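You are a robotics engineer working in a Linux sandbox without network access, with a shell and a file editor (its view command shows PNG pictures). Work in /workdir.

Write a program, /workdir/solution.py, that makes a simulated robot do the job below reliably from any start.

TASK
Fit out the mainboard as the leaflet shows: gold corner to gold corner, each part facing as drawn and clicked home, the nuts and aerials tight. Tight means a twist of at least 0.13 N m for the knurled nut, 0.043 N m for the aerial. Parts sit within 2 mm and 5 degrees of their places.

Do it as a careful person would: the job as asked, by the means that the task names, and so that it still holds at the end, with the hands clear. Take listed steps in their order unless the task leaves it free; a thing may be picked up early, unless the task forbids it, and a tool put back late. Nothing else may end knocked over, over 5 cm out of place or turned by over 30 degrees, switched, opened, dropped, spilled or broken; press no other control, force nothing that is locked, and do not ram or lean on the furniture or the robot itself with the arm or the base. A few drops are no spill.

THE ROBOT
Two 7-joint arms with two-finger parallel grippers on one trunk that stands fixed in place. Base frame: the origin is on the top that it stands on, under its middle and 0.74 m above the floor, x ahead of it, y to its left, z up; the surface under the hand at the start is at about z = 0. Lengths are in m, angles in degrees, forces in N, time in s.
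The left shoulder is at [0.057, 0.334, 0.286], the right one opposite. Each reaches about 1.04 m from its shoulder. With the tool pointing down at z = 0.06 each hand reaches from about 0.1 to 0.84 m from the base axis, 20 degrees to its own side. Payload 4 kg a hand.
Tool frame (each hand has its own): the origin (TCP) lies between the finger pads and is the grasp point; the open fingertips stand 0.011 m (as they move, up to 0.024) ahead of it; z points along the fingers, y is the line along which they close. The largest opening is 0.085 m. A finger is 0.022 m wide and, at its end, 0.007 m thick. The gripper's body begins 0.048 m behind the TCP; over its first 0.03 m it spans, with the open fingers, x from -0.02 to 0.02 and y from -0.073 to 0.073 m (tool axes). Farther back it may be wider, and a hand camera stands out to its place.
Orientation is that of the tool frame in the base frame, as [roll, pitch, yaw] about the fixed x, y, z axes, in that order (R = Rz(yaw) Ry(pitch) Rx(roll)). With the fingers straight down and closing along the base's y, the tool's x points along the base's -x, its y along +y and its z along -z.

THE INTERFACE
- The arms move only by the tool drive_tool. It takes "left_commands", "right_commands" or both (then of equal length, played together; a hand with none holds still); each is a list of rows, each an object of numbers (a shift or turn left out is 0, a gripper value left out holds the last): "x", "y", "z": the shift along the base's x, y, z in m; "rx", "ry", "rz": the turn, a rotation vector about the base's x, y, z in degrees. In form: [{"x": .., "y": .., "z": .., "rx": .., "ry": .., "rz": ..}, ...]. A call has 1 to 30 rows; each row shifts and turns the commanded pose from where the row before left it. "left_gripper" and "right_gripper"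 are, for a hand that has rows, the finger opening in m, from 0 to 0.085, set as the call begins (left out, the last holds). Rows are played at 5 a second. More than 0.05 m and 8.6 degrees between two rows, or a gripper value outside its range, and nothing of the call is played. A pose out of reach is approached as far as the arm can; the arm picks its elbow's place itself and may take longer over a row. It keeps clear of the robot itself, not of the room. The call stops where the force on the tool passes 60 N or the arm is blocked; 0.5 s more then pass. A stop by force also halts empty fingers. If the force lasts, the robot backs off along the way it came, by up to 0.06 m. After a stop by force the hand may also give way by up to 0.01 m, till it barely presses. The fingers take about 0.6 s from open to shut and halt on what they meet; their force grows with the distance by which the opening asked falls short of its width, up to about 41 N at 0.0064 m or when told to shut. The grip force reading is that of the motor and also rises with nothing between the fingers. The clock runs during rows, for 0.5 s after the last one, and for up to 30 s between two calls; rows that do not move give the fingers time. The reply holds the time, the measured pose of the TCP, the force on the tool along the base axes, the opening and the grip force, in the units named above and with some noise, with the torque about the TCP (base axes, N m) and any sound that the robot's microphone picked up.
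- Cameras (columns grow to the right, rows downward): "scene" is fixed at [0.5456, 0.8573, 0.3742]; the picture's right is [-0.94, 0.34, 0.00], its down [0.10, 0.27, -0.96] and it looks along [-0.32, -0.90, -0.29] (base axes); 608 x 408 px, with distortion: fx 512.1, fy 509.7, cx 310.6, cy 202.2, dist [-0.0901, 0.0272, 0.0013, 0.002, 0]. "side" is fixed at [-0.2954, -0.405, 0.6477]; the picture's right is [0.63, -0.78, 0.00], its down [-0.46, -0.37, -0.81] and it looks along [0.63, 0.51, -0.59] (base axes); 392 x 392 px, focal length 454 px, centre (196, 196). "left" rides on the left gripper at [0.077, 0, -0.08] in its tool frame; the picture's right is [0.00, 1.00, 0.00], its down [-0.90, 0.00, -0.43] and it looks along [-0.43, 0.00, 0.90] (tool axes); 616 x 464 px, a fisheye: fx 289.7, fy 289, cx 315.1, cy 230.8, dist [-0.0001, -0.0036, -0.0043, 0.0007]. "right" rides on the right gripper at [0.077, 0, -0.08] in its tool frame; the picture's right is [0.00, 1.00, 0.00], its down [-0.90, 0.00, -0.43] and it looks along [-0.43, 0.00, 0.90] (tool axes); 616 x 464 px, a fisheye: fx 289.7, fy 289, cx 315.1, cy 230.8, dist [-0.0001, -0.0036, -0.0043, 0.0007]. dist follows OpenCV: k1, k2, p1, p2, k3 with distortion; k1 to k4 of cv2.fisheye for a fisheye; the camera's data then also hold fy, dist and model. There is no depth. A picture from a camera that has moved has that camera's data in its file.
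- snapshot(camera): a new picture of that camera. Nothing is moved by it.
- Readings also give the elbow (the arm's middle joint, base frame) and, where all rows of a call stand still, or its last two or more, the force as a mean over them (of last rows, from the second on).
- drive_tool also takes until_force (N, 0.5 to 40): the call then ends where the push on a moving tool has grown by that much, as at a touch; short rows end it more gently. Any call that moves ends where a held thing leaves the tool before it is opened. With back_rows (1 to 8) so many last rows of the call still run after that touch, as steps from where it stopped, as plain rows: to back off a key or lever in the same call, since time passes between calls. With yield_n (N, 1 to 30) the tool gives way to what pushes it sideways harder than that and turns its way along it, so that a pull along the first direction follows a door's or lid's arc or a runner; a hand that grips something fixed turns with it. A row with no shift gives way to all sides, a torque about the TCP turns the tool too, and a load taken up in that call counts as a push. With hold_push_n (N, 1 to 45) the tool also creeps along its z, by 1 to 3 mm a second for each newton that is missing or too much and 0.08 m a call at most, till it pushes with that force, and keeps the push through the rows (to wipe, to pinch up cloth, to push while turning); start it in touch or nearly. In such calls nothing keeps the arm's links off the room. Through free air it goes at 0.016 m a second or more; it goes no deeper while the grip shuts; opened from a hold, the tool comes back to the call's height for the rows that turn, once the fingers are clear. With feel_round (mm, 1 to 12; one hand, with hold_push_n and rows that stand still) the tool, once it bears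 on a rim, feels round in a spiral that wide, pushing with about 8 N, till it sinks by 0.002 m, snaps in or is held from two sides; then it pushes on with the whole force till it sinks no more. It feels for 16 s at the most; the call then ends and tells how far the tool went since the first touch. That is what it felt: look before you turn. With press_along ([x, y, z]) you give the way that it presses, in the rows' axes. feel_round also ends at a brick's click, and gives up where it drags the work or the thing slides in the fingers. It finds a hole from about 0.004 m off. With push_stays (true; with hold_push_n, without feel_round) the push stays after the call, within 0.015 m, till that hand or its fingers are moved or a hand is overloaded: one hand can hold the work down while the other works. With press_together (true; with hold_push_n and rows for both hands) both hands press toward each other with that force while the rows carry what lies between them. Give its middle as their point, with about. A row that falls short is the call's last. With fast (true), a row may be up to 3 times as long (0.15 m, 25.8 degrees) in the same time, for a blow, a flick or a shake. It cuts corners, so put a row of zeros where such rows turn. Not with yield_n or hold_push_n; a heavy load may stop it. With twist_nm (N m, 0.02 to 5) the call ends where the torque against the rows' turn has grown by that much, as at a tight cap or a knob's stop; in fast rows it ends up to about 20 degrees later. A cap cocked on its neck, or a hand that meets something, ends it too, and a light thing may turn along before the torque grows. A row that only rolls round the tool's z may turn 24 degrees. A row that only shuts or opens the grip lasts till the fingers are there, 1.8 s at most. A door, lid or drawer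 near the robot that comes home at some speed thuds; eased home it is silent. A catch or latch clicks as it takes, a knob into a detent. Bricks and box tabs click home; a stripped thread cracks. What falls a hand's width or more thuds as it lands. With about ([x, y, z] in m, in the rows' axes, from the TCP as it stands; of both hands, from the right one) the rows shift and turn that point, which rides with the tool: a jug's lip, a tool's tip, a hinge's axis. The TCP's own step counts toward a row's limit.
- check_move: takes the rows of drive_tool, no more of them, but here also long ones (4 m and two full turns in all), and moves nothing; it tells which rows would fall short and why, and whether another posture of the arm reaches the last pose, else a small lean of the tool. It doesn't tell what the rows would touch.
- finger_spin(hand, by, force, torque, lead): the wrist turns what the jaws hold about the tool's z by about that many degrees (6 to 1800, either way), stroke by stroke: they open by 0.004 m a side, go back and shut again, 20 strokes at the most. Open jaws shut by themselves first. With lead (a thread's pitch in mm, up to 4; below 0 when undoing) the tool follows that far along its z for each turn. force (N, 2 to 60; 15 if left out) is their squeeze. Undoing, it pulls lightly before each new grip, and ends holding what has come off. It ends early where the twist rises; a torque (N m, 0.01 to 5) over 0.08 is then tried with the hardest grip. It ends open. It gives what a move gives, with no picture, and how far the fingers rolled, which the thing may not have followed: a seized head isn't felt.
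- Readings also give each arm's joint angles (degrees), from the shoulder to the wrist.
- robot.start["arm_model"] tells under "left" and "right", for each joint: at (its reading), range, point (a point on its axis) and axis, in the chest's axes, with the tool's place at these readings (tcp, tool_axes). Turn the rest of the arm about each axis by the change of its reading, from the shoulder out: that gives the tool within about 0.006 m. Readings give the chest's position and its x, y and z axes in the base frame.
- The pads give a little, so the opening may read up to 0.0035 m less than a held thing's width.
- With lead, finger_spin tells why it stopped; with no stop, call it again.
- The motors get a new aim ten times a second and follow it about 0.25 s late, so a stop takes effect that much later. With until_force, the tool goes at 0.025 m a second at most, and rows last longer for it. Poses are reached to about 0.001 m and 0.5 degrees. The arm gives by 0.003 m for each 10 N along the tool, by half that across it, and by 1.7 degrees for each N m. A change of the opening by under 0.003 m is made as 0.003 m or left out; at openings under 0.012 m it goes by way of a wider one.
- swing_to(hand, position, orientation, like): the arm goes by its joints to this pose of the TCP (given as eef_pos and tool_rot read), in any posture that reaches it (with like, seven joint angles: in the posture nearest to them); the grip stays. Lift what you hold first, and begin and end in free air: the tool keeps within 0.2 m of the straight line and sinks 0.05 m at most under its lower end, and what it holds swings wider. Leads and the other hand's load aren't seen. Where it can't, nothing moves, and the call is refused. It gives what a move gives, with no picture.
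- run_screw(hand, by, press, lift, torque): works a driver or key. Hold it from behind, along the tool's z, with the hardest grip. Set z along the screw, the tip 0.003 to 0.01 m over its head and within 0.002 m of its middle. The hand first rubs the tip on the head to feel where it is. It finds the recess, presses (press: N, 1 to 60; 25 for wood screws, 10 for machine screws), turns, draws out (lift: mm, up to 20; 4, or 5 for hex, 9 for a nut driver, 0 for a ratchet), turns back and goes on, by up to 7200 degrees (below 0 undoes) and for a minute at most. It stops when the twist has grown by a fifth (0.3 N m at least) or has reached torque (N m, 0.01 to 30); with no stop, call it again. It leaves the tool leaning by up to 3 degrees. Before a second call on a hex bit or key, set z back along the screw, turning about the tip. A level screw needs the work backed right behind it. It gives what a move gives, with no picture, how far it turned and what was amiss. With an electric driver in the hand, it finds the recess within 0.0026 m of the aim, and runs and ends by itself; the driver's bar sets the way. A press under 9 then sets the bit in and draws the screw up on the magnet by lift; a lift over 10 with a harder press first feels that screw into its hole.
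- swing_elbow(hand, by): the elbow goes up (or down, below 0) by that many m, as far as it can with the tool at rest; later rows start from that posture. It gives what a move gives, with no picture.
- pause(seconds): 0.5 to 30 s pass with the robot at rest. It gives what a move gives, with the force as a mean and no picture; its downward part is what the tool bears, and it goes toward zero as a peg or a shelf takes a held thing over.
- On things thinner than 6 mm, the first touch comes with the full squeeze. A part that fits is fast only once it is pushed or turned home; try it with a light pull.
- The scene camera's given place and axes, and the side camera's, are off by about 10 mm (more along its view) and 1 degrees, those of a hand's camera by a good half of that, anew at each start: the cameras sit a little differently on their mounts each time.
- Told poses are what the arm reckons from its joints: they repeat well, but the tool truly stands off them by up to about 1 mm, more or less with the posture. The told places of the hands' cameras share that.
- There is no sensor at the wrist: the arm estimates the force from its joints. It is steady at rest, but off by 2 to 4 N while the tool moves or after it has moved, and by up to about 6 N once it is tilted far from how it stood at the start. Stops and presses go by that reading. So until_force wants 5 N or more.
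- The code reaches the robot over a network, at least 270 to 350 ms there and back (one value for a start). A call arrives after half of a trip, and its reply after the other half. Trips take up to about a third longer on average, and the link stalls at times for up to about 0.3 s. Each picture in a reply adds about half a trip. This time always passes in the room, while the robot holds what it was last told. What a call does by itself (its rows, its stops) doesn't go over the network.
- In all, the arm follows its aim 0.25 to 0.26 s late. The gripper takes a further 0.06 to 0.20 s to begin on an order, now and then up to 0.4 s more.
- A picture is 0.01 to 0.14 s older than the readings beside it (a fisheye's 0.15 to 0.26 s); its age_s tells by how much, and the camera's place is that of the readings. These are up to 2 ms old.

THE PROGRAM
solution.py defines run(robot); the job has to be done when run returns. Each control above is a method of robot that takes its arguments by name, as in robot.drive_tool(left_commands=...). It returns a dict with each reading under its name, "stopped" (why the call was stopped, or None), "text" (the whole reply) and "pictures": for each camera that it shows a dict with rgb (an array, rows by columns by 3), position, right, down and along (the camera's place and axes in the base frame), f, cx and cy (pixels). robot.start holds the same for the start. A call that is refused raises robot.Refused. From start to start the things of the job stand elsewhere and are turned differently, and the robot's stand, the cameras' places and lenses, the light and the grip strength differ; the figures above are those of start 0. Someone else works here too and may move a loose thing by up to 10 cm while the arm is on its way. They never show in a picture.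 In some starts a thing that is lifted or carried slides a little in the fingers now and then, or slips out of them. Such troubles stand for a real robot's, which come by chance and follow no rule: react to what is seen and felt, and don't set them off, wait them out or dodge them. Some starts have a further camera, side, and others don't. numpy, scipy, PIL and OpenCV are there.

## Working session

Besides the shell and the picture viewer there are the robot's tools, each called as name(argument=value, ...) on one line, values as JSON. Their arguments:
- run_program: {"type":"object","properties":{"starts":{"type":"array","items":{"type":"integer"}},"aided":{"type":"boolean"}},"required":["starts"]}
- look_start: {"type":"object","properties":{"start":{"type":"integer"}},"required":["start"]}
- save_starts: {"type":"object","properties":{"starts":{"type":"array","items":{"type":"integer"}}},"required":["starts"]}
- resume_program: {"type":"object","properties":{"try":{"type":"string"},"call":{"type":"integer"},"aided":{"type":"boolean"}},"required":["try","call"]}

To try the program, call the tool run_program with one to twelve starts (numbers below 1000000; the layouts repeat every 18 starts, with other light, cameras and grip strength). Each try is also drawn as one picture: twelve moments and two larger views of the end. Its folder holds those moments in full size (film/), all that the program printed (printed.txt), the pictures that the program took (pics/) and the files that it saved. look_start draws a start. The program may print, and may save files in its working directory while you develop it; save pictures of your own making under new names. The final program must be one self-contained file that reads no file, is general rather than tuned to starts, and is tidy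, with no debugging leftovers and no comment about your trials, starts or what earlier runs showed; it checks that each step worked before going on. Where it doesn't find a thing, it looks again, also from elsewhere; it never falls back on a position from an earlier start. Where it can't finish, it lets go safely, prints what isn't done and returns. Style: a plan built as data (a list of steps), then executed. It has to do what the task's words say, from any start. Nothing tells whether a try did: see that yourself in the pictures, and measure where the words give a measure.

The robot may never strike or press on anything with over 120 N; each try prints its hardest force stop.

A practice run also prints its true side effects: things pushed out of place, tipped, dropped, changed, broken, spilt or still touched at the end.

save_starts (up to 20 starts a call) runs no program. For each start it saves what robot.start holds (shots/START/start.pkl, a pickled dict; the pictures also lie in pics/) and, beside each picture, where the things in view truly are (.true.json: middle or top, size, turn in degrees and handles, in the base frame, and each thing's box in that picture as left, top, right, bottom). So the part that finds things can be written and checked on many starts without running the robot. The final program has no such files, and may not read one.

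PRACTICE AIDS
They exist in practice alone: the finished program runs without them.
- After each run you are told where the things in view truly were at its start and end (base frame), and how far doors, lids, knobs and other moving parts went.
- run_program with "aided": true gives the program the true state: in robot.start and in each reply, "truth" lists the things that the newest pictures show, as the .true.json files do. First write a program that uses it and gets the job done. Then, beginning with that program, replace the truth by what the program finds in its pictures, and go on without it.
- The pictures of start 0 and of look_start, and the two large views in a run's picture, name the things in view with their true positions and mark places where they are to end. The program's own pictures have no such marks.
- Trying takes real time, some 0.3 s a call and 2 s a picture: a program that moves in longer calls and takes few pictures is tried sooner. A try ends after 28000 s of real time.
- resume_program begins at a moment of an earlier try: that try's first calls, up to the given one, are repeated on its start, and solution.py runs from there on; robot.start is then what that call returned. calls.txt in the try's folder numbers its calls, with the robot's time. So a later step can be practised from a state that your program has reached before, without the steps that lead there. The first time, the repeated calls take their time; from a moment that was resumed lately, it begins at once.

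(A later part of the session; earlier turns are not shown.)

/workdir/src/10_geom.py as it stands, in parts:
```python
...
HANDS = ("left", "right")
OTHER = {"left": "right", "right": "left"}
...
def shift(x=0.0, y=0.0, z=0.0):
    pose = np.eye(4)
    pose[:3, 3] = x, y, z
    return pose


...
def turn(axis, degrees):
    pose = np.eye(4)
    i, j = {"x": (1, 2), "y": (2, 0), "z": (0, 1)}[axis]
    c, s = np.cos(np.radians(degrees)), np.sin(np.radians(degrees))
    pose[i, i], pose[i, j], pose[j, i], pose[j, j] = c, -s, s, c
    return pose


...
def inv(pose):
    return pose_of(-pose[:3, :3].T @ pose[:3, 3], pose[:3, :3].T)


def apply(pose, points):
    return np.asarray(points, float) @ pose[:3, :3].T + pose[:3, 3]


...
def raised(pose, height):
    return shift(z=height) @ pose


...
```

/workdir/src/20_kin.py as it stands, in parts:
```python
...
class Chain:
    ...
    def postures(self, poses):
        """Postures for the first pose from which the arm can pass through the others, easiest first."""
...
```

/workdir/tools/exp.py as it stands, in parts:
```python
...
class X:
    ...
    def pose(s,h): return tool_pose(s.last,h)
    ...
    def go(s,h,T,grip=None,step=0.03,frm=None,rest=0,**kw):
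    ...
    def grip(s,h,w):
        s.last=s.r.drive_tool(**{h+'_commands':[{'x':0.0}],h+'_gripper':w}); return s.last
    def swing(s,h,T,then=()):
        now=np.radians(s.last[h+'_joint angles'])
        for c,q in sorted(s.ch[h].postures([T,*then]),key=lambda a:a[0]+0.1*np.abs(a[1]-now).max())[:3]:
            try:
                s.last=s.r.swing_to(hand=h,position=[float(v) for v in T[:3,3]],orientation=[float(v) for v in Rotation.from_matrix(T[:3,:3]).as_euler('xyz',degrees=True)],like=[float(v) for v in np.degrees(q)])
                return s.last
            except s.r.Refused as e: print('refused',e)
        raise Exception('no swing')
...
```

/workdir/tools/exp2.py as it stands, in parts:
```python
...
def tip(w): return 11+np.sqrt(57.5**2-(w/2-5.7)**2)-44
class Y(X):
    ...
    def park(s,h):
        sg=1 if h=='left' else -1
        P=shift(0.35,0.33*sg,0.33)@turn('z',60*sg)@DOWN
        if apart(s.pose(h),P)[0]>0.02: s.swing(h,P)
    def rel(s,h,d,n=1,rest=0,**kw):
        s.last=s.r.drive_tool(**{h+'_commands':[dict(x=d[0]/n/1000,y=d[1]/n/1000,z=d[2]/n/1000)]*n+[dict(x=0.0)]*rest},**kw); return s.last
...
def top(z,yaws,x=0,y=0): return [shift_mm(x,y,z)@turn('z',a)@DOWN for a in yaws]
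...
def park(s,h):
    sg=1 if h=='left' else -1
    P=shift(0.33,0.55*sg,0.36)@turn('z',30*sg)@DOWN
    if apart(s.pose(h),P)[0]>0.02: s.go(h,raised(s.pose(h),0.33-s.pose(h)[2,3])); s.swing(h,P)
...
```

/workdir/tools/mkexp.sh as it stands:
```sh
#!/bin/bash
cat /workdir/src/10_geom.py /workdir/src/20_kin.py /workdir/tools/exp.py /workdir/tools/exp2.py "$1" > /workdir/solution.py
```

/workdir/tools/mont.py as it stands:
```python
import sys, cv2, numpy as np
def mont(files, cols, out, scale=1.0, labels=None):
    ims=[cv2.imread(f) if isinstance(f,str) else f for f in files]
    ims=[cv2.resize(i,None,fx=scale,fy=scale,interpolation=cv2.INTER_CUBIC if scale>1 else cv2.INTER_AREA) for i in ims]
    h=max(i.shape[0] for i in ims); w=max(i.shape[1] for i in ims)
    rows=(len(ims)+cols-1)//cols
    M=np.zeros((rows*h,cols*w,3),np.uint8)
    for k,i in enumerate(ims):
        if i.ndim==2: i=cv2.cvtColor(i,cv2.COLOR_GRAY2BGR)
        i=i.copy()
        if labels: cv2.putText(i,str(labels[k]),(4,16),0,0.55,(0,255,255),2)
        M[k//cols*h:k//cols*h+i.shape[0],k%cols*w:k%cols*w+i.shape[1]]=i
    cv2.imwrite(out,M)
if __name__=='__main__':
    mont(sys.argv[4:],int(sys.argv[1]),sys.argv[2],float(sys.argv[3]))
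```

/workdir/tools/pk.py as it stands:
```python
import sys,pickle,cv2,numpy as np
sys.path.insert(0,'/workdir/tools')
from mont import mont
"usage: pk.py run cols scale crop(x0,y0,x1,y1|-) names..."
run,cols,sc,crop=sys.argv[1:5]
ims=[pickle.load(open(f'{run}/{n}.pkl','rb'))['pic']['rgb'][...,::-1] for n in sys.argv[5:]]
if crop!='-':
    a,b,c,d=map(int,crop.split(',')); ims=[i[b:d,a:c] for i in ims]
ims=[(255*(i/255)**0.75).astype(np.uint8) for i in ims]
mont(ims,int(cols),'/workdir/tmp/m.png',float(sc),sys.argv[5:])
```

```bash
cd /workdir; sed -e "s/{'stopped': None, 'text': //" -e "s/'every row is in reach.*//" runs/013_start8/printed.txt | cut -c1-300; tail -1 runs/013_start8/calls.txt;  python3 tools/pk.py runs/013_start8 4 1 150,120,480,400 nut_e nut_A0 nut_B0 nut_B1 nut_A2 nut_B2 nut_over nut_touch nut_left ssd_over ssd_push pow_a
```

```text
travel 0 inf [-80.   9. -48.  90.   6.  84. 182.] [-83.6, 57.4, -124.4, 90.6, 51.8, 117.6, 122.7] [1.62 0.41] 
travel -360 0.07 [  70.    6.   41.  124.   -5.   52. -146.] [48.6, 5.2, 16.6, 123.3, -1.7, 51.6, -151.0] [1.57 0.2 ] 
nut at 229.6 err [ 0.45 -0.13  0.1 ] [ 0.26 -0.15  0.  ] F [2.2, 2.4, 2.0] M [-0.33, 0.35, 0.09] w 0.0297 
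shut 231.1 err [-0.55  0.27  0.2 ] [ 0.35 -0.2   0.1 ] F [3.5, 3.3, 1.6] M [-0.47, 0.54, 0.09] w 0.0129 
travel 360 0.06 [ 39.   9.  29. 121. -60.  60. 116.] [131.3, -44.0, 82.2, 121.5, 18.4, 32.8, 38.9] [1.81 0.08] 
travel 0 0.28 [ -45.   57. -119.  109.   37.   58.  -75.] [-52.3, 5.8, -64.3, 109.0, -43.3, 65.1, 5.9] [0.93 0.42] 
meet 262.4 err [ 0.4   0.43 -0.44] [-0.1  0.  -0.2] F [-1.4, -0.7, -1.2] M [-0.16, -0.15, 0.14] w 0.032 
shut 267.5 err [ 0.4   0.43 -0.34] [-0.1 -0.   0.4] F [-1.3, -2.5, -1.2] M [0.04, -0.12, 0.25] w 0.0201 
shutA 267.5 err [-0.5  -0.33  0.64] [ 0. -0.  0.] F [1.8, 2.4, -2.7] M [-0.16, 0.08, -0.13] w 0.0129 
free 268.9 err [ 0.3   0.43 -0.54] [-0.1 -0.   0.3] F [-1.5, -2.1, -1.5] M [-0.04, -0.2, 0.2] w 0.0201 
[{'name': 'knurled nut', 'centre': [0.359, -0.02, 0.281], 'size': [0.02, 0.02, 0.028], 'yaw': -92.0, 'tilt': 45, 'foot_top_z': [0.263, 0.298]}] [[-0.   -1.   -0.    0.36]
 [ 0.71 -0.01  0.71 -0.03]
 [-0.71 -0.    0.71  0.27]
 [ 0.    0.    0.    1.  ]]
travel 0 0.39 [ 82. -43.  68.  93.  41. 103. 139.] [93.2, -56.7, 54.6, 92.8, 50.0, 117.5, 123.0] [1.96 0.22] 
travel -360 0.05 [  3.  24. -64. 111.  25.  60. 105.] [-4.2, 41.0, -88.2, 111.6, 43.8, 72.4, 83.9] [1.75 0.5 ] 
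nut over 290.7 err [-0.12 -0.74  0.16] [-0.3  -0.08  0.23] F [-1.8, -0.7, -2.0] M [0.1, -0.3, -0.04] w 0.0201 
touch 296.1 err [-0.72 -0.14  3.46] [-0.2  -0.09  0.23] F [-1.4, -1.9, 0.7] M [0.25, -0.31, 0.09] w 0.0201 stopped in row 13 (left hand): UF
spin 357.7 err [ 0.08 -0.04  0.36] [ -0.73   0.02 -99.57] F [-1.6, -2.0, 1.4] M [0.38, -0.34, 0.02] w 0.0297 fingers rolled: 820.0 | strokes: 6
spin 426.8 err [ 0.08 -0.04 -1.04] [ -0.45   0.34 -90.17] F [-0.1, -4.0, -1.2] M [0.62, -0.03, -0.06] w 0.0297 fingers rolled: 890.0 | strokes: 6
spin 476.9 err [-0.02 -0.24 -2.14] [ 0.43  0.34 37.93] F [-1.6, -2.1, 0.6] M [0.26, -0.2, -0.13] w 0.0297 fingers rolled: 450.0 | strokes: 5 | stopped: the twist at the wrist rose to the torque asked for
open 478.0 err [-0.12 -0.24 -2.14] [ 0.43  0.34 37.93] F [-1.6, -2.1, 0.4] M [0.27, -0.19, -0.13] w 0.0297 
travel 0 0.38 [-37.  -3. -52. 130.  -3.  51. -13.] [-8.2, -2.7, -24.5, 131.5, -2.1, 50.5, -15.1] [2.25 0.7 ] 
ssd at 493.7 err [ 0.2 -0.1 -0.3] [ 0.  -0.2  0.1] F [-0.1, -3.3, 1.9] M [0.44, -0.02, -0.06] w 0.0224 
shut 495.1 err [ 0.4 -0.1 -0.2] [-0.  -0.2 -0.4] F [0.2, -3.4, 1.0] M [0.43, -0.04, -0.05] w 0.0069 
travel 0 0.47 [ 43.  37. -25.  76.  16.  70. -65.] [38.6, 39.0, -33.1, 75.3, 21.0, 72.1, -69.2] [1.43 0.43] 
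ssd over 508.2 err [-0.41  0.65 -0.6 ] [-0.08  0.4   0.43] F [-2.3, -1.5, 0.4] M [0.07, -0.27, -0.02] w 0.0069 
touch 513.0 err [ 0.29  0.15 13.7 ] [-0.09  0.2   0.43] F [0.4, -3.5, 0.6] M [0.52, -0.14, -0.12] w 0.0069 stopped in row 10 (left hand): UF
push 517.8 err [ 0.39 -0.25 -2.4 ] [-0.1  -0.09  0.33] F [-3.2, 3.4, 30.1] M [0.64, -0.01, -0.01] w 0.0069 heard: snap
open 522.0 err [ 0.19 -0.15 -2.6 ] [-0.11 -0.19  0.33] F [-1.7, -4.0, -0.1] M [0.43, -0.26, 0.01] w 0.0221 
travel 0 0.52 [-24.  26. -33. 110.  19.  49. 162.] [-47.3, 52.3, -82.7, 109.3, 55.1, 72.5, 125.6] [1.41 0.44] 
[{'name': 'power module', 'centre': [0.411, 0.343, 0.005], 'size': [0.01, 0.051, 0.038], 'yaw': 158.0, 'tilt': 90, 'foot_top_z': [0.0, 0.01]}]
198 535.1 s snapshot
```

View /workdir/tmp/m.png

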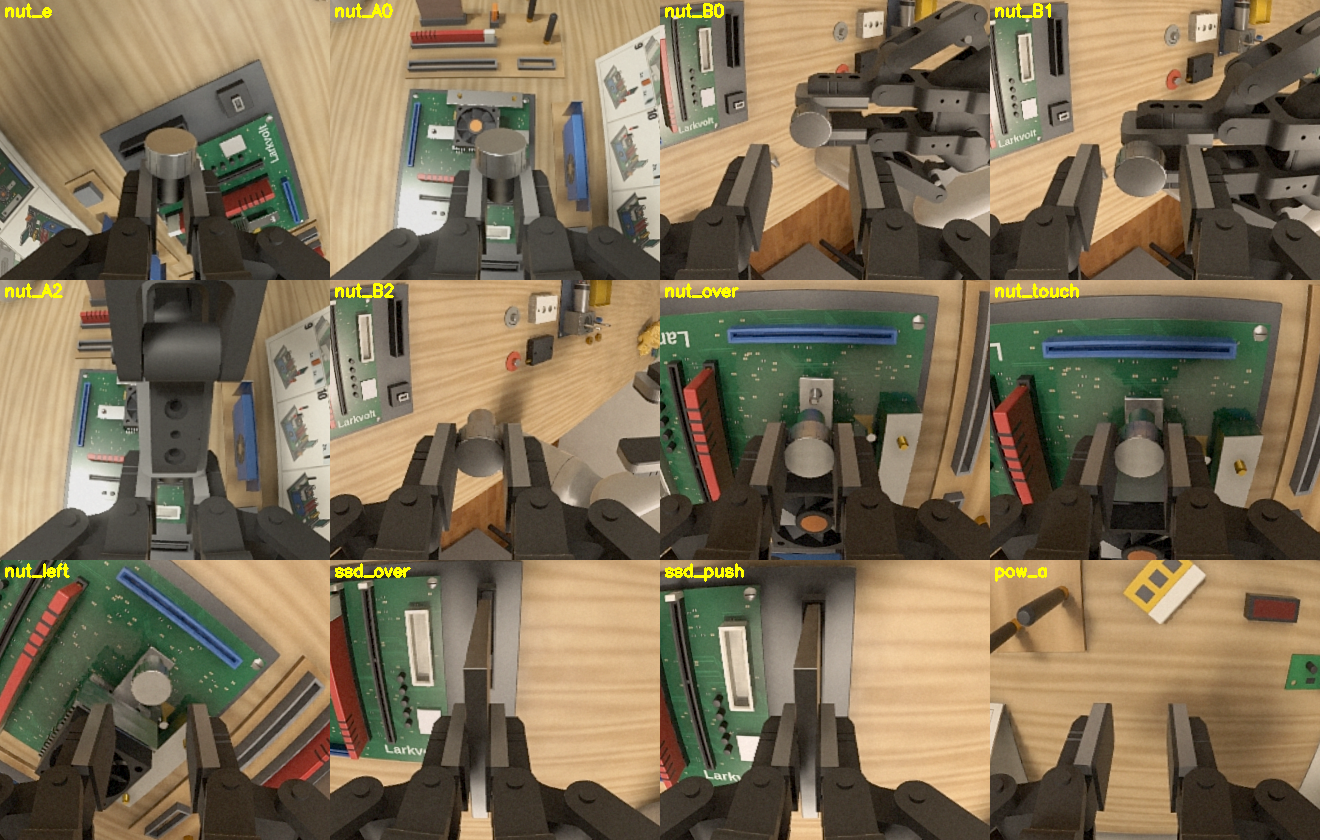

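```bash
cd /workdir; cat > tmp/e4.py <<'E'
def run(robot):
    x=Y(robot)
    known={}
    def note(r):
        for t in r.get('truth',[]): known.setdefault(t['name'],[]).append(t)
    note(robot.start)
    def near(name,p,r):
        c=[t for t in r['truth'] if t['name']==name]
        return min(c,key=lambda t:np.linalg.norm(np.array(t['centre'])-p)) if c else None
    import builtins; pr=builtins.print
    globals()['print']=lambda *a,**k:None
    bd=np.array(known['mainboard test stand'][0]['centre'])
    jobs=[('processor',3+tip(35)-3,(0,180),.056),('heat sink',18,(90,-90),.072),('small fan',18,(0,90,180,-90),.068),('memory module',26,(90,-90),.022),('graphics card',36,(0,180),.04),
          ('solid-state drive',52,(90,-90),.022),('boot stick',31,(90,-90),.032),('aerial',39,(0,180),.03)]
    for name,dz,yaws,w in jobs:
        if name not in known: pr(name,'unseen'); continue
        t=min(known[name],key=lambda t:t['centre'][1]); p=np.array(t['centre'])
        opts=[]
        for h in HANDS:
            for g in top(dz,yaws):
                G=shift(*p)@turn('z',t['yaw'])@g; c=x.ch[h].postures([raised(G,.15),G])
                if c: opts.append((c[0][0]+abs(c[0][1][6])*.3-(p[1]*(1 if h=='left' else -1)),h,g))
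        if not opts: continue
        _,h,g=min(opts,key=lambda a:a[0]); x.park(OTHER[h])
        G=shift(*p)@turn('z',t['yaw'])@g; U=raised(G,.22-G[2,3]); x.swing(h,U); x.grip(h,w); x.go(h,raised(G,.07))
        t2=near(name,p,robot.snapshot(camera=h))
        if t2 and np.linalg.norm(np.array(t2['centre'])-p)>.002: pr(name,'MOVED',t['centre'],t['yaw'],t2['centre'],t2['yaw'],t2['tilt'],x.last['clock']); t=t2; p=np.array(t['centre']); G=shift(*p)@turn('z',t['yaw'])@g; U=raised(G,.22-G[2,3]); x.swing(h,U); x.go(h,raised(G,.07))
        x.go(h,raised(G,.02)); x.go(h,G,step=.01,until_force=8); x.grip(h,0.0)
        def look(tag,ref=None):
            r=robot.snapshot(camera=h); T=x.pose(h); u=near(name,T[:3,3],r)
            pickle.dump(dict(pic=r['pictures'][h],rd={k:v for k,v in x.last.items() if k!='pictures'},truth=r['truth'],hand=h),open(name.replace(' ','_')+'_'+tag+'.pkl','wb'))
            v=np.r_[apply(inv(T),u['centre'])*1000,u['tilt']] if u else np.full(4,999.)
            if ref is not None and np.abs(v-ref).max()>1.8: pr(name,tag,'SLID',v-ref,u and (u['centre'],u['yaw']),'w',x.last[h+'_gripper_width'],x.last['clock'])
            return v
        def heard(tag):
            L=[l for l in x.last['text'].split('\n') if l.startswith(('heard','stopped'))]
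            if L: pr(name,tag,L,x.last[h+'_gripper_width'],x.last['clock'])
        ref=look('shut'); G=x.pose(h); x.rel(h,[0,0,30],4); heard('lift'); x.go(h,U); heard('up'); ref=look('up',ref)
        if x.last[h+'_gripper_width']<.002: pr(name,'LOST'); continue
        H=U.copy(); H[:2,3]=bd[:2]; x.swing(h,H); heard('carry'); x.go(h,raised(H,-.05)); ref=look('over',ref)
        if x.last[h+'_gripper_width']<.002: pr(name,'LOST'); continue
        x.go(h,H); x.swing(h,U); heard('return'); x.go(h,raised(G,.03),rest=2); x.go(h,raised(G,.03),rest=2); look('back',ref)
        x.go(h,G,step=.005,until_force=10); x.grip(h,w); x.go(h,U)
E
tools/mkexp.sh tmp/e4.py
```

```text
(no output)
```

run_program(starts=[0,1,2,3,4,5,6,7,9,10,11,12], aided=true)

```text
start 0: the program ran to its end; ended at 286 s after 196 calls; force stops 0; side effects: none; picture: runs/014_start0/film.png
truly, at the start (base frame, m): mainboard test stand middle [0.195, 0.044, 0.021], turned -91.0 degrees; processor middle [0.468, 0.019, 0.021], turned -90.0 degrees; heat sink middle [0.372, -0.003, 0.019], turned 158.0 degrees; memory module middle [0.293, 0.274, 0.023], turned -90.0 degrees; memory module middle [0.293, 0.316, 0.023], turned -90.0 degrees; graphics card middle [0.462, 0.123, 0.04], turned -90.0 degrees; power module middle [0.383, 0.178, 0.005], turned 85.0 degrees; solid-state drive middle [0.273, 0.36, 0.056], turned -90.0 degrees; boot stick middle [0.359, 0.358, 0.027], turned -90.0 degrees; small fan middle [0.459, -0.171, 0.008], turned 109.0 degrees; knurled nut middle [0.04, -0.084, 0.01], turned 131.0 degrees; aerial middle [0.443, 0.32, 0.041], turned -90.0 degrees; knurled nut middle [0.221, -0.162, 0.01], turned 42.0 degrees; aerial middle [0.418,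 0.364, 0.041], turned -90.0 degrees; mainboard leaflet middle [0.614, 0.097, 0.133], turned -91.0 degrees; torn diaphragm middle [0.328, -0.258, 0.007], turned -90.0 degrees
truly, at the end (base frame, m): mainboard test stand middle [0.195, 0.044, 0.021], turned -91.0 degrees; processor middle [0.473, 0.019, 0.021], turned -90.0 degrees; heat sink middle [0.372, -0.003, 0.019], turned 158.0 degrees; memory module middle [0.293, 0.272, 0.023], turned -90.0 degrees; memory module middle [0.293, 0.316, 0.023], turned -90.0 degrees; graphics card middle [0.462, 0.123, 0.04], turned -90.0 degrees; power module middle [0.383, 0.178, 0.005], turned 85.0 degrees; solid-state drive middle [0.273, 0.36, 0.056], turned -90.0 degrees; boot stick middle [0.359, 0.358, 0.027], turned -90.0 degrees; small fan middle [0.459, -0.171, 0.008], turned 109.0 degrees; knurled nut middle [0.04, -0.084, 0.01], turned 131.0 degrees; aerial middle [0.443, 0.32, 0.041], turned -90.0 degrees; knurled nut middle [0.221, -0.162, 0.01], turned 42.0 degrees; aerial middle [0.418, 0.364, 0.041], turned -90.0 degrees; display module middle [0.426, 0.53, 0.007], turned -90.0 degrees; timer knob middle [0.298, 0.477, 0.007], turned -90.0 degrees
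processor lift ['stopped in row 3 (left hand): the held thing left the tool; the commanded pose is now the measured one'] 0.0 20.2
processor up SLID [ -0.81  -1.33 173.58   0.  ] ([0.473, 0.019, 0.021], -90.0) w 0.0 22.3
processor LOST

start 1: the program ran to its end; ended at 292 s after 192 calls; force stops 0; side effects: none; picture: runs/014_start1/film.png
truly, at the start (base frame, m): mainboard test stand middle [0.254, -0.07, 0.021], turned 19.0 degrees; processor middle [0.468, -0.131, 0.021], turned -90.0 degrees; heat sink middle [0.203, -0.264, 0.019], turned -93.0 degrees; memory module middle [0.293, 0.124, 0.023], turned -90.0 degrees; memory module middle [0.293, 0.166, 0.023], turned -90.0 degrees; graphics card middle [0.462, -0.027, 0.04], turned -90.0 degrees; power module middle [0.482, 0.242, 0.009], turned 90.0 degrees; solid-state drive middle [0.273, 0.21, 0.056], turned -90.0 degrees; boot stick middle [0.359, 0.208, 0.027], turned -90.0 degrees; small fan middle [0.465, -0.193, 0.008], turned -23.0 degrees; knurled nut middle [0.457, -0.303, 0.01], turned 119.0 degrees; aerial middle [0.443, 0.17, 0.041], turned -90.0 degrees; knurled nut middle [0.401, -0.308, 0.01], turned -97.0 degrees; aerial middle [0.418, 0.214, 0.041], turned -90.0 degrees; mainboard leaflet middle [0.622, -0.06, 0.133], turned -90.0 degrees; torn diaphragm middle [0.328, -0.408, 0.007], turned -90.0 degrees
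truly, at the end (base frame, m): mainboard test stand middle [0.254, -0.07, 0.021], turned 19.0 degrees; processor middle [0.506, -0.133, 0.006], turned -90.0 degrees; heat sink middle [0.191, -0.253, 0.019], turned -91.0 degrees; memory module middle [0.293, 0.124, 0.023], turned -90.0 degrees; memory module middle [0.293, 0.166, 0.023], turned -90.0 degrees; graphics card middle [0.462, -0.027, 0.04], turned -90.0 degrees; power module middle [0.482, 0.242, 0.009], turned 90.0 degrees; solid-state drive middle [0.272, 0.21, 0.056], turned -90.0 degrees; boot stick middle [0.359, 0.209, 0.027], turned -90.0 degrees; small fan middle [0.466, -0.192, 0.008], turned -23.0 degrees; knurled nut middle [0.457, -0.303, 0.01], turned 119.0 degrees; aerial middle [0.443, 0.17, 0.041], turned -106.0 degrees; knurled nut middle [0.401, -0.308, 0.01], turned -97.0 degrees; aerial middle [0.418, 0.214, 0.041], turned -90.0 degrees; display module middle [0.426, 0.38, 0.007], turned -90.0 degrees; timer knob middle [0.298, 0.327, 0.007], turned -90.0 degrees
processor lift ['stopped in row 3 (right hand): the held thing left the tool; the commanded pose is now the measured one'] 0.0 20.4
processor up SLID [ -3.48  23.99 188.2   11.  ] ([0.506, -0.133, 0.006], -90.0) w 0.0 22.6
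processor LOST
heat sink up ['stopped in row 1 (left hand): the held thing left the tool; the commanded pose is now the measured one'] 0.0 45.9
heat sink up SLID [-12.86 -10.16  35.57   0.  ] ([0.191, -0.253, 0.019], -91.0) w 0.0 45.9
heat sink LOST
memory module back SLID [0.13 0.3  5.09 1.  ] ([0.293, 0.124, 0.048], -90.0) w 0.0071 128.9

start 2: the program ran to its end; ended at 284 s after 189 calls; force stops 0; side effects: none; picture: runs/014_start2/film.png
truly, at the start (base frame, m): mainboard test stand middle [0.307, 0.047, 0.021], turned -95.0 degrees; processor middle [0.468, -0.031, 0.021], turned -90.0 degrees; heat sink middle [0.387, -0.2, 0.019], turned 35.0 degrees; memory module middle [0.293, 0.224, 0.023], turned -90.0 degrees; memory module middle [0.293, 0.266, 0.023], turned -90.0 degrees; graphics card middle [0.462, 0.073, 0.04], turned -90.0 degrees; power module middle [0.52, 0.354, 0.005], turned -93.0 degrees; solid-state drive middle [0.273, 0.31, 0.056], turned -90.0 degrees; boot stick middle [0.359, 0.308, 0.027], turned -90.0 degrees; small fan middle [0.118, -0.189, 0.008], turned -114.0 degrees; knurled nut middle [0.189, -0.144, 0.01], turned -148.0 degrees; aerial middle [0.443, 0.27, 0.041], turned -90.0 degrees; knurled nut middle [0.145, -0.022, 0.01], turned -100.0 degrees; aerial middle [0.418, 0.314, 0.041], turned -90.0 degrees; display module middle [0.426, 0.48, 0.007], turned -90.0 degrees; mainboard leaflet middle [0.615, 0.033, 0.133], turned -91.0 degrees
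truly, at the end (base frame, m): mainboard test stand middle [0.307, 0.047, 0.021], turned -95.0 degrees; processor middle [0.481, -0.031, 0.021], turned -91.0 degrees; heat sink middle [0.386, -0.2, 0.019], turned 35.0 degrees; memory module middle [0.293, 0.223, 0.023], turned -90.0 degrees; memory module middle [0.293, 0.266, 0.023], turned -90.0 degrees; graphics card middle [0.462, 0.073, 0.04], turned -90.0 degrees; power module middle [0.52, 0.354, 0.005], turned -93.0 degrees; solid-state drive middle [0.273, 0.31, 0.056], turned -90.0 degrees; boot stick middle [0.359, 0.308, 0.027], turned -90.0 degrees; small fan middle [0.118, -0.189, 0.008], turned -114.0 degrees; knurled nut middle [0.189, -0.144, 0.01], turned -148.0 degrees; aerial middle [0.443, 0.27, 0.041], turned -90.0 degrees; knurled nut middle [0.145, -0.022, 0.01], turned -100.0 degrees; aerial middle [0.418, 0.314, 0.041], turned -90.0 degrees; display module middle [0.426, 0.48, 0.007], turned -90.0 degrees; timer knob middle [0.298, 0.427, 0.007], turned -90.0 degrees
processor lift ['stopped in row 3 (right hand): the held thing left the tool; the commanded pose is now the measured one'] 0.0 17.4
processor up SLID [ -0.05   0.35 172.38   0.  ] ([0.481, -0.031, 0.021], -91.0) w 0.0 19.4
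processor LOST
small fan up SLID [-4.34  1.73  7.11  0.  ] ([0.118, -0.189, 0.008], -114.0) w 0.0 87.5
small fan LOST

start 3: the program ran to its end; ended at 289 s after 199 calls; force stops 0; side effects: none; picture: runs/014_start3/film.png
truly, at the start (base frame, m): mainboard test stand middle [0.303, -0.06, 0.021], turned -91.0 degrees; processor middle [0.47, -0.133, 0.021], turned -95.0 degrees; heat sink middle [0.087, -0.155, 0.019], turned 169.0 degrees; memory module middle [0.293, 0.124, 0.023], turned -90.0 degrees; memory module middle [0.293, 0.166, 0.023], turned -90.0 degrees; graphics card middle [0.462, -0.027, 0.04], turned -90.0 degrees; power module middle [0.344, 0.267, 0.005], turned -107.0 degrees; solid-state drive middle [0.273, 0.21, 0.056], turned -90.0 degrees; boot stick middle [0.359, 0.208, 0.027], turned -90.0 degrees; small fan middle [0.283, -0.252, 0.008], turned 71.0 degrees; knurled nut middle [0.442, -0.216, 0.01], turned 119.0 degrees; aerial middle [0.443, 0.17, 0.041], turned -90.0 degrees; knurled nut middle [0.159, -0.007, 0.01], turned -84.0 degrees; aerial middle [0.418, 0.214, 0.041], turned -90.0 degrees; mainboard leaflet middle [0.622, -0.059, 0.133], turned -89.0 degrees; display module middle [0.426, 0.38, 0.007], turned -90.0 degrees
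truly, at the end (base frame, m): mainboard test stand middle [0.303, -0.06, 0.021], turned -91.0 degrees; processor middle [0.499, -0.135, 0.012], turned -90.0 degrees; heat sink middle [0.087, -0.155, 0.019], turned 169.0 degrees; memory module middle [0.293, 0.123, 0.023], turned -90.0 degrees; memory module middle [0.293, 0.166, 0.023], turned -90.0 degrees; graphics card middle [0.462, -0.027, 0.04], turned -90.0 degrees; power module middle [0.344, 0.267, 0.005], turned -107.0 degrees; solid-state drive middle [0.273, 0.21, 0.056], turned -90.0 degrees; boot stick middle [0.359, 0.208, 0.027], turned -90.0 degrees; small fan middle [0.284, -0.252, 0.008], turned 71.0 degrees; knurled nut middle [0.442, -0.216, 0.01], turned 119.0 degrees; aerial middle [0.443, 0.17, 0.041], turned -90.0 degrees; knurled nut middle [0.159, -0.007, 0.01], turned -84.0 degrees; aerial middle [0.418, 0.214, 0.041], turned -90.0 degrees; display module middle [0.426, 0.38, 0.007], turned -90.0 degrees; timer knob middle [0.298, 0.327, 0.007], turned -90.0 degrees
processor lift ['stopped in row 3 (right hand): the held thing left the tool; the commanded pose is now the measured one'] 0.0 18.3
processor up SLID [  0.52  14.88 182.63  29.  ] ([0.499, -0.135, 0.012], -90.0) w 0.0 20.3
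processor LOST

start 4: the program ran to its end; ended at 290 s after 199 calls; force stops 0; side effects: none; picture: runs/014_start4/film.png
truly, at the start (base frame, m): mainboard test stand middle [0.275, -0.005, 0.021], turned -92.0 degrees; processor middle [0.468, -0.081, 0.021], turned -90.0 degrees; heat sink middle [0.283, -0.242, 0.019], turned -93.0 degrees; memory module middle [0.293, 0.174, 0.023], turned -90.0 degrees; memory module middle [0.293, 0.216, 0.023], turned -90.0 degrees; graphics card middle [0.462, 0.023, 0.04], turned -90.0 degrees; power module middle [0.487, 0.341, 0.005], turned 119.0 degrees; solid-state drive middle [0.273, 0.26, 0.056], turned -90.0 degrees; boot stick middle [0.359, 0.258, 0.027], turned -90.0 degrees; small fan middle [0.41, -0.218, 0.008], turned 126.0 degrees; knurled nut middle [0.492, -0.283, 0.01], turned -165.0 degrees; aerial middle [0.443, 0.22, 0.041], turned -90.0 degrees; knurled nut middle [0.144, -0.201, 0.01], turned -44.0 degrees; aerial middle [0.418, 0.264, 0.041], turned -90.0 degrees; mainboard leaflet middle [0.615, -0.017, 0.133], turned -90.0 degrees; torn diaphragm middle [0.328, -0.358, 0.007], turned -90.0 degrees
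truly, at the end (base frame, m): mainboard test stand middle [0.275, -0.005, 0.021], turned -92.0 degrees; processor middle [0.476, -0.081, 0.021], turned -90.0 degrees; heat sink middle [0.283, -0.241, 0.019], turned -93.0 degrees; memory module middle [0.293, 0.172, 0.023], turned -90.0 degrees; memory module middle [0.293, 0.216, 0.023], turned -90.0 degrees; graphics card middle [0.462, 0.023, 0.04], turned -90.0 degrees; power module middle [0.487, 0.341, 0.005], turned 119.0 degrees; solid-state drive middle [0.273, 0.26, 0.056], turned -90.0 degrees; boot stick middle [0.359, 0.258, 0.027], turned -90.0 degrees; small fan middle [0.41, -0.218, 0.008], turned 126.0 degrees; knurled nut middle [0.492, -0.283, 0.01], turned -165.0 degrees; aerial middle [0.443, 0.22, 0.041], turned -90.0 degrees; knurled nut middle [0.144, -0.201, 0.01], turned -44.0 degrees; aerial middle [0.418, 0.264, 0.041], turned -90.0 degrees; display module middle [0.426, 0.43, 0.007], turned -90.0 degrees; timer knob middle [0.298, 0.377, 0.007], turned -90.0 degrees
processor lift ['stopped in row 3 (right hand): the held thing left the tool; the commanded pose is now the measured one'] 0.0 17.8
processor up SLID [  0.35   0.5  173.71   0.  ] ([0.476, -0.081, 0.021], -90.0) w 0.0 20.1
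processor LOST

start 5: the program ran to its end; ended at 304 s after 205 calls; force stops 0; side effects: none; picture: runs/014_start5/film.png
truly, at the start (base frame, m): mainboard test stand middle [0.186, -0.009, 0.021], turned -102.0 degrees; processor middle [0.418, -0.081, 0.021], turned -90.0 degrees; heat sink middle [0.233, -0.217, 0.019], turned -92.0 degrees; memory module middle [0.243, 0.174, 0.023], turned -90.0 degrees; memory module middle [0.243, 0.216, 0.023], turned -90.0 degrees; graphics card middle [0.412, 0.023, 0.04], turned -90.0 degrees; power module middle [0.49, 0.305, 0.005], turned -64.0 degrees; solid-state drive middle [0.223, 0.26, 0.056], turned -90.0 degrees; boot stick middle [0.309, 0.258, 0.027], turned -90.0 degrees; small fan middle [0.427, -0.281, 0.008], turned 106.0 degrees; knurled nut middle [0.368, -0.223, 0.01], turned -92.0 degrees; aerial middle [0.393, 0.22, 0.041], turned -90.0 degrees; knurled nut middle [0.338, -0.107, 0.01], turned -126.0 degrees; aerial middle [0.368, 0.264, 0.041], turned -90.0 degrees; mainboard leaflet middle [0.562, -0.01, 0.133], turned -91.0 degrees; torn diaphragm middle [0.278, -0.358, 0.007], turned -90.0 degrees
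truly, at the end (base frame, m): mainboard test stand middle [0.186, -0.009, 0.021], turned -102.0 degrees; processor middle [0.423, -0.081, 0.021], turned -90.0 degrees; heat sink middle [0.233, -0.217, 0.019], turned -92.0 degrees; memory module middle [0.243, 0.173, 0.023], turned -90.0 degrees; memory module middle [0.243, 0.216, 0.023], turned -90.0 degrees; graphics card middle [0.412, 0.024, 0.04], turned -90.0 degrees; power module middle [0.49, 0.305, 0.005], turned -64.0 degrees; solid-state drive middle [0.222, 0.258, 0.056], turned -90.0 degrees; boot stick middle [0.309, 0.258, 0.027], turned -90.0 degrees; small fan middle [0.427, -0.282, 0.008], turned 106.0 degrees; knurled nut middle [0.368, -0.223, 0.01], turned -92.0 degrees; aerial middle [0.393, 0.22, 0.041], turned -90.0 degrees; knurled nut middle [0.338, -0.107, 0.01], turned -126.0 degrees; aerial middle [0.368, 0.264, 0.041], turned -90.0 degrees; display module middle [0.376, 0.43, 0.007], turned -90.0 degrees; timer knob middle [0.248, 0.377, 0.007], turned -90.0 degrees
processor lift ['stopped in row 3 (right hand): the held thing left the tool; the commanded pose is now the measured one'] 0.0 19.4
processor up SLID [  0.2   1.3 173.7   0. ] ([0.423, -0.081, 0.021], -90.0) w 0.0 21.4
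processor LOST

start 6: the program ran to its end; ended at 248 s after 170 calls; force stops 0; side effects: none; picture: runs/014_start6/film.png
truly, at the start (base frame, m): mainboard test stand middle [0.33, 0.124, 0.021], turned -89.0 degrees; processor middle [0.468, 0.069, 0.021], turned -90.0 degrees; heat sink middle [0.311, -0.073, 0.019], turned -94.0 degrees; memory module middle [0.293, 0.324, 0.023], turned -90.0 degrees; memory module middle [0.293, 0.366, 0.023], turned -90.0 degrees; graphics card middle [0.462, 0.173, 0.04], turned -90.0 degrees; power module middle [0.14, 0.117, 0.005], turned -180.0 degrees; solid-state drive middle [0.273, 0.41, 0.056], turned -90.0 degrees; boot stick middle [0.359, 0.408, 0.027], turned -90.0 degrees; small fan middle [0.435, -0.09, 0.008], turned 99.0 degrees; knurled nut middle [0.13, 0.178, 0.01], turned 70.0 degrees; aerial middle [0.443, 0.37, 0.041], turned -90.0 degrees; knurled nut middle [0.203, -0.032, 0.01], turned -95.0 degrees; aerial middle [0.418, 0.414, 0.041], turned -90.0 degrees; mainboard leaflet middle [0.618, 0.135, 0.133], turned -90.0 degrees; timer knob middle [0.298, 0.527, 0.007], turned -90.0 degrees
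truly, at the end (base frame, m): mainboard test stand middle [0.33, 0.124, 0.021], turned -89.0 degrees; processor middle [0.467, 0.069, 0.021], turned -90.0 degrees; heat sink middle [0.301, -0.083, 0.019], turned -97.0 degrees; memory module middle [0.296, 0.325, 0.029], turned -90.0 degrees; memory module middle [0.293, 0.366, 0.023], turned -90.0 degrees; graphics card middle [0.462, 0.173, 0.04], turned -90.0 degrees; power module middle [0.14, 0.117, 0.005], turned -180.0 degrees; solid-state drive middle [0.273, 0.41, 0.056], turned -90.0 degrees; boot stick middle [0.359, 0.408, 0.027], turned -90.0 degrees; small fan middle [0.435, -0.091, 0.008], turned 100.0 degrees; knurled nut middle [0.13, 0.178, 0.01], turned 70.0 degrees; aerial middle [0.443, 0.37, 0.041], turned -105.0 degrees; knurled nut middle [0.203, -0.032, 0.01], turned -95.0 degrees; aerial middle [0.418, 0.414, 0.041], turned -90.0 degrees; display module middle [0.426, 0.58, 0.007], turned -90.0 degrees; timer knob middle [0.298, 0.527, 0.007], turned -90.0 degrees
heat sink lift ['stopped in row 4 (right hand): the held thing left the tool; the commanded pose is now the measured one'] 0.0053 62.1
heat sink up SLID [ -8.21  12.25 182.78   0.  ] ([0.301, -0.083, 0.019], -97.0) w 0.0 64.3
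heat sink LOST
memory module up ['stopped in row 5 (right hand): the held thing left the tool; the commanded pose is now the measured one'] 0.0 116.6
memory module up SLID [  3.43   0.68 161.89  11.  ] ([0.296, 0.325, 0.029], -90.0) w 0.0 116.6
memory module LOST
graphics card lift ['stopped in row 4 (left hand): the held thing left the tool; the commanded pose is now the measured one'] 0.0 140.6
graphics card up SLID [ -1.     1.14 143.8    0.  ] ([0.462, 0.173, 0.04], -90.0) w 0.0 142.3
graphics card LOST

start 7: the program ran to its end; ended at 311 s after 199 calls; force stops 0; side effects: none; picture: runs/014_start7/film.png
truly, at the start (base frame, m): mainboard test stand middle [0.235, -0.003, 0.021], turned -172.0 degrees; processor middle [0.468, -0.031, 0.021], turned -90.0 degrees; heat sink middle [0.403, -0.195, 0.019], turned -66.0 degrees; memory module middle [0.293, 0.224, 0.023], turned -90.0 degrees; memory module middle [0.293, 0.266, 0.023], turned -90.0 degrees; graphics card middle [0.462, 0.073, 0.04], turned -90.0 degrees; power module middle [0.15, 0.206, 0.005], turned -106.0 degrees; solid-state drive middle [0.273, 0.31, 0.056], turned -90.0 degrees; boot stick middle [0.359, 0.308, 0.027], turned -90.0 degrees; small fan middle [0.483, -0.095, 0.008], turned -84.0 degrees; knurled nut middle [0.07, -0.191, 0.01], turned 47.0 degrees; aerial middle [0.443, 0.27, 0.041], turned -90.0 degrees; knurled nut middle [0.289, -0.162, 0.01], turned -42.0 degrees; aerial middle [0.418, 0.314, 0.041], turned -90.0 degrees; mainboard leaflet middle [0.622, 0.04, 0.133], turned -90.0 degrees; torn diaphragm middle [0.328, -0.308, 0.007], turned -90.0 degrees
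truly, at the end (base frame, m): mainboard test stand middle [0.235, -0.003, 0.021], turned -172.0 degrees; processor middle [0.479, -0.026, 0.021], turned -85.0 degrees; heat sink middle [0.403, -0.194, 0.019], turned -66.0 degrees; memory module middle [0.292, 0.223, 0.023], turned -90.0 degrees; memory module middle [0.293, 0.266, 0.023], turned -90.0 degrees; graphics card middle [0.462, 0.073, 0.04], turned -90.0 degrees; power module middle [0.15, 0.206, 0.005], turned -106.0 degrees; solid-state drive middle [0.273, 0.31, 0.056], turned -90.0 degrees; boot stick middle [0.359, 0.308, 0.027], turned -90.0 degrees; small fan middle [0.483, -0.094, 0.008], turned -84.0 degrees; knurled nut middle [0.07, -0.191, 0.01], turned 47.0 degrees; aerial middle [0.442, 0.27, 0.041], turned -90.0 degrees; knurled nut middle [0.289, -0.162, 0.01], turned -42.0 degrees; aerial middle [0.418, 0.314, 0.041], turned -90.0 degrees; display module middle [0.426, 0.48, 0.007], turned -90.0 degrees; timer knob middle [0.298, 0.427, 0.007], turned -90.0 degrees
processor lift ['stopped in row 3 (right hand): the held thing left the tool; the commanded pose is now the measured one'] 0.0 19.1
processor up SLID [ -0.86   0.69 173.56   0.  ] ([0.48, -0.03, 0.021], -88.0) w 0.0 21.2
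processor LOST
aerial back SLID [ 1.96 -0.97  0.71 -1.  ] ([0.442, 0.27, 0.071], -90.0) w 0.012 304.2

start 9: the program ran to its end; ended at 310 s after 205 calls; force stops 0; side effects: none; picture: runs/014_start9/film.png
truly, at the start (base frame, m): mainboard test stand middle [0.26, 0.009, 0.021], turned 163.0 degrees; processor middle [0.468, -0.031, 0.021], turned -90.0 degrees; heat sink middle [0.057, -0.152, 0.019], turned -177.0 degrees; memory module middle [0.293, 0.224, 0.023], turned -90.0 degrees; memory module middle [0.293, 0.266, 0.023], turned -90.0 degrees; graphics card middle [0.462, 0.073, 0.04], turned -90.0 degrees; power module middle [0.385, 0.37, 0.005], turned -50.0 degrees; solid-state drive middle [0.273, 0.31, 0.056], turned -90.0 degrees; boot stick middle [0.359, 0.308, 0.027], turned -90.0 degrees; small fan middle [0.379, -0.183, 0.008], turned 172.0 degrees; knurled nut middle [0.309, -0.189, 0.01], turned -122.0 degrees; aerial middle [0.443, 0.27, 0.041], turned -90.0 degrees; knurled nut middle [0.482, -0.127, 0.01], turned -101.0 degrees; aerial middle [0.418, 0.314, 0.041], turned -90.0 degrees; mainboard leaflet middle [0.62, 0.075, 0.133], turned -90.0 degrees; torn diaphragm middle [0.328, -0.308, 0.007], turned -90.0 degrees
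truly, at the end (base frame, m): mainboard test stand middle [0.26, 0.009, 0.021], turned 163.0 degrees; processor middle [0.472, -0.032, 0.021], turned -90.0 degrees; heat sink middle [0.058, -0.152, 0.019], turned -177.0 degrees; memory module middle [0.292, 0.224, 0.023], turned -90.0 degrees; memory module middle [0.293, 0.266, 0.023], turned -90.0 degrees; graphics card middle [0.462, 0.073, 0.04], turned -90.0 degrees; power module middle [0.385, 0.37, 0.005], turned -50.0 degrees; solid-state drive middle [0.273, 0.31, 0.056], turned -90.0 degrees; boot stick middle [0.359, 0.308, 0.027], turned -90.0 degrees; small fan middle [0.379, -0.184, 0.008], turned 172.0 degrees; knurled nut middle [0.309, -0.189, 0.01], turned -122.0 degrees; aerial middle [0.443, 0.27, 0.041], turned -90.0 degrees; knurled nut middle [0.482, -0.127, 0.01], turned -101.0 degrees; aerial middle [0.418, 0.314, 0.041], turned -90.0 degrees; mainboard leaflet middle [0.62, 0.075, 0.133], turned -90.0 degrees; display module middle [0.426, 0.48, 0.007], turned -90.0 degrees
processor lift ['stopped in row 3 (right hand): the held thing left the tool; the commanded pose is now the measured one'] 0.0 17.8
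processor up SLID [ -0.71  -0.2  173.1    0.  ] ([0.472, -0.032, 0.021], -90.0) w 0.0 19.9
processor LOST

start 10: the program ran to its end; ended at 316 s after 206 calls; force stops 0; side effects: none; picture: runs/014_start10/film.png
truly, at the start (base frame, m): mainboard test stand middle [0.229, -0.055, 0.021], turned -112.0 degrees; processor middle [0.468, -0.131, 0.021], turned -90.0 degrees; heat sink middle [0.224, -0.288, 0.019], turned -120.0 degrees; memory module middle [0.293, 0.124, 0.023], turned -90.0 degrees; memory module middle [0.293, 0.166, 0.023], turned -90.0 degrees; graphics card middle [0.462, -0.027, 0.04], turned -90.0 degrees; power module middle [0.138, 0.202, 0.005], turned -13.0 degrees; solid-state drive middle [0.273, 0.21, 0.056], turned -90.0 degrees; boot stick middle [0.359, 0.208, 0.027], turned -90.0 degrees; small fan middle [0.443, -0.256, 0.008], turned 128.0 degrees; knurled nut middle [0.349, -0.351, 0.01], turned -139.0 degrees; aerial middle [0.443, 0.17, 0.041], turned -90.0 degrees; knurled nut middle [0.354, -0.264, 0.01], turned -163.0 degrees; aerial middle [0.418, 0.214, 0.041], turned -90.0 degrees; mainboard leaflet middle [0.614, -0.059, 0.133], turned -89.0 degrees; torn diaphragm middle [0.328, -0.408, 0.007], turned -90.0 degrees
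truly, at the end (base frame, m): mainboard test stand middle [0.229, -0.055, 0.021], turned -112.0 degrees; processor middle [0.474, -0.132, 0.021], turned -90.0 degrees; heat sink middle [0.224, -0.288, 0.019], turned -120.0 degrees; memory module middle [0.293, 0.122, 0.023], turned -90.0 degrees; memory module middle [0.293, 0.166, 0.023], turned -90.0 degrees; graphics card middle [0.462, -0.026, 0.04], turned -90.0 degrees; power module middle [0.138, 0.202, 0.005], turned -13.0 degrees; solid-state drive middle [0.273, 0.21, 0.056], turned -90.0 degrees; boot stick middle [0.359, 0.208, 0.027], turned -90.0 degrees; small fan middle [0.442, -0.256, 0.008], turned 128.0 degrees; knurled nut middle [0.349, -0.351, 0.01], turned -139.0 degrees; aerial middle [0.443, 0.17, 0.041], turned -87.0 degrees; knurled nut middle [0.354, -0.264, 0.01], turned -163.0 degrees; aerial middle [0.418, 0.214, 0.041], turned -90.0 degrees; display module middle [0.426, 0.38, 0.007], turned -90.0 degrees; timer knob middle [0.298, 0.327, 0.007], turned -90.0 degrees
processor lift ['stopped in row 3 (right hand): the held thing left the tool; the commanded pose is now the measured one'] 0.0 19.8
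processor up SLID [ -0.4   0.6 173.3   0. ] ([0.474, -0.132, 0.021], -90.0) w 0.0 21.8
processor LOST

start 11: the program ran to its end; ended at 264 s after 187 calls; force stops 0; side effects: none; picture: runs/014_start11/film.png
truly, at the start (base frame, m): mainboard test stand middle [0.236, 0.08, 0.021], turned -169.0 degrees; processor middle [0.468, -0.031, 0.021], turned -90.0 degrees; heat sink middle [0.327, -0.13, 0.019], turned 18.0 degrees; memory module middle [0.293, 0.224, 0.023], turned -90.0 degrees; memory module middle [0.293, 0.266, 0.023], turned -90.0 degrees; graphics card middle [0.462, 0.073, 0.04], turned -90.0 degrees; power module middle [0.289, 0.355, 0.005], turned -52.0 degrees; solid-state drive middle [0.273, 0.31, 0.056], turned -90.0 degrees; boot stick middle [0.359, 0.308, 0.027], turned -90.0 degrees; small fan middle [0.438, -0.176, 0.008], turned 60.0 degrees; knurled nut middle [0.244, -0.127, 0.01], turned 90.0 degrees; aerial middle [0.443, 0.27, 0.041], turned -90.0 degrees; knurled nut middle [0.227, -0.228, 0.01], turned 153.0 degrees; aerial middle [0.418, 0.314, 0.041], turned -90.0 degrees; mainboard leaflet middle [0.615, -0.054, 0.133], turned -90.0 degrees; display module middle [0.426, 0.48, 0.007], turned -90.0 degrees
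truly, at the end (base frame, m): mainboard test stand middle [0.236, 0.08, 0.021], turned -169.0 degrees; processor middle [0.466, -0.03, 0.021], turned -90.0 degrees; heat sink middle [0.327, -0.13, 0.019], turned 18.0 degrees; memory module middle [0.293, 0.223, 0.023], turned -90.0 degrees; memory module middle [0.293, 0.266, 0.023], turned -90.0 degrees; graphics card middle [0.462, 0.074, 0.04], turned -90.0 degrees; power module middle [0.289, 0.355, 0.005], turned -52.0 degrees; solid-state drive middle [0.272, 0.31, 0.056], turned -90.0 degrees; boot stick middle [0.359, 0.308, 0.027], turned -90.0 degrees; small fan middle [0.437, -0.176, 0.008], turned 60.0 degrees; knurled nut middle [0.244, -0.127, 0.01], turned 90.0 degrees; aerial middle [0.443, 0.27, 0.041], turned -90.0 degrees; knurled nut middle [0.227, -0.228, 0.01], turned 153.0 degrees; aerial middle [0.418, 0.314, 0.041], turned -90.0 degrees; display module middle [0.426, 0.48, 0.007], turned -90.0 degrees; timer knob middle [0.298, 0.427, 0.007], turned -90.0 degrees
processor lift ['stopped in row 3 (right hand): the held thing left the tool; the commanded pose is now the measured one'] 0.0 16.8
processor up SLID [  0.1    0.74 173.21   0.  ] ([0.466, -0.03, 0.021], -90.0) w 0.0 19.0
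processor LOST
memory module up SLID [-0.12  0.62 12.2   0.  ] ([0.293, 0.224, 0.183], -90.0) w 0.0072 115.0
graphics card lift ['stopped in row 4 (left hand): the held thing left the tool; the commanded pose is now the measured one'] 0.0 143.9
graphics card up SLID [ -1.8    1.25 143.8   -1.  ] ([0.462, 0.074, 0.04], -90.0) w 0.0 145.7
graphics card LOST

start 12: the program ran to its end; ended at 294 s after 199 calls; force stops 0; side effects: none; picture: runs/014_start12/film.png
truly, at the start (base frame, m): mainboard test stand middle [0.274, -0.111, 0.021], turned -93.0 degrees; processor middle [0.418, -0.181, 0.021], turned -90.0 degrees; heat sink middle [0.294, -0.329, 0.019], turned -110.0 degrees; memory module middle [0.243, 0.074, 0.023], turned -90.0 degrees; memory module middle [0.243, 0.116, 0.023], turned -90.0 degrees; graphics card middle [0.412, -0.077, 0.04], turned -90.0 degrees; power module middle [0.216, 0.208, 0.005], turned -67.0 degrees; solid-state drive middle [0.223, 0.16, 0.056], turned -90.0 degrees; boot stick middle [0.309, 0.158, 0.027], turned -90.0 degrees; small fan middle [0.118, -0.044, 0.008], turned 42.0 degrees; knurled nut middle [0.04, -0.251, 0.01], turned 83.0 degrees; aerial middle [0.393, 0.12, 0.041], turned -90.0 degrees; knurled nut middle [0.088, -0.223, 0.01], turned 169.0 degrees; aerial middle [0.368, 0.164, 0.041], turned -90.0 degrees; mainboard leaflet middle [0.561, -0.107, 0.133], turned -90.0 degrees; display module middle [0.376, 0.33, 0.007], turned -90.0 degrees
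truly, at the end (base frame, m): mainboard test stand middle [0.274, -0.111, 0.021], turned -93.0 degrees; processor middle [0.42, -0.18, 0.021], turned -88.0 degrees; heat sink middle [0.294, -0.33, 0.019], turned -110.0 degrees; memory module middle [0.243, 0.073, 0.023], turned -90.0 degrees; memory module middle [0.243, 0.116, 0.023], turned -90.0 degrees; graphics card middle [0.412, -0.077, 0.04], turned -90.0 degrees; power module middle [0.216, 0.208, 0.005], turned -67.0 degrees; solid-state drive middle [0.223, 0.16, 0.056], turned -90.0 degrees; boot stick middle [0.308, 0.158, 0.027], turned -90.0 degrees; small fan middle [0.119, -0.043, 0.008], turned 42.0 degrees; knurled nut middle [0.04, -0.251, 0.01], turned 83.0 degrees; aerial middle [0.397, 0.127, 0.044], turned -93.0 degrees; knurled nut middle [0.088, -0.223, 0.01], turned 169.0 degrees; aerial middle [0.368, 0.164, 0.041], turned -90.0 degrees; display module middle [0.376, 0.33, 0.007], turned -90.0 degrees; timer knob middle [0.248, 0.277, 0.007], turned -90.0 degrees
processor lift ['stopped in row 4 (right hand): the held thing left the tool; the commanded pose is now the measured one'] 0.0123 21.1
processor up SLID [ -0.08   2.15 175.6    0.  ] ([0.42, -0.18, 0.021], -88.0) w 0.0 23.0
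processor LOST
graphics card over SLID [-0.77  0.92  6.6  -1.  ] ([0.275, -0.11, 0.127], -90.0) w 0.0144 170.2
```

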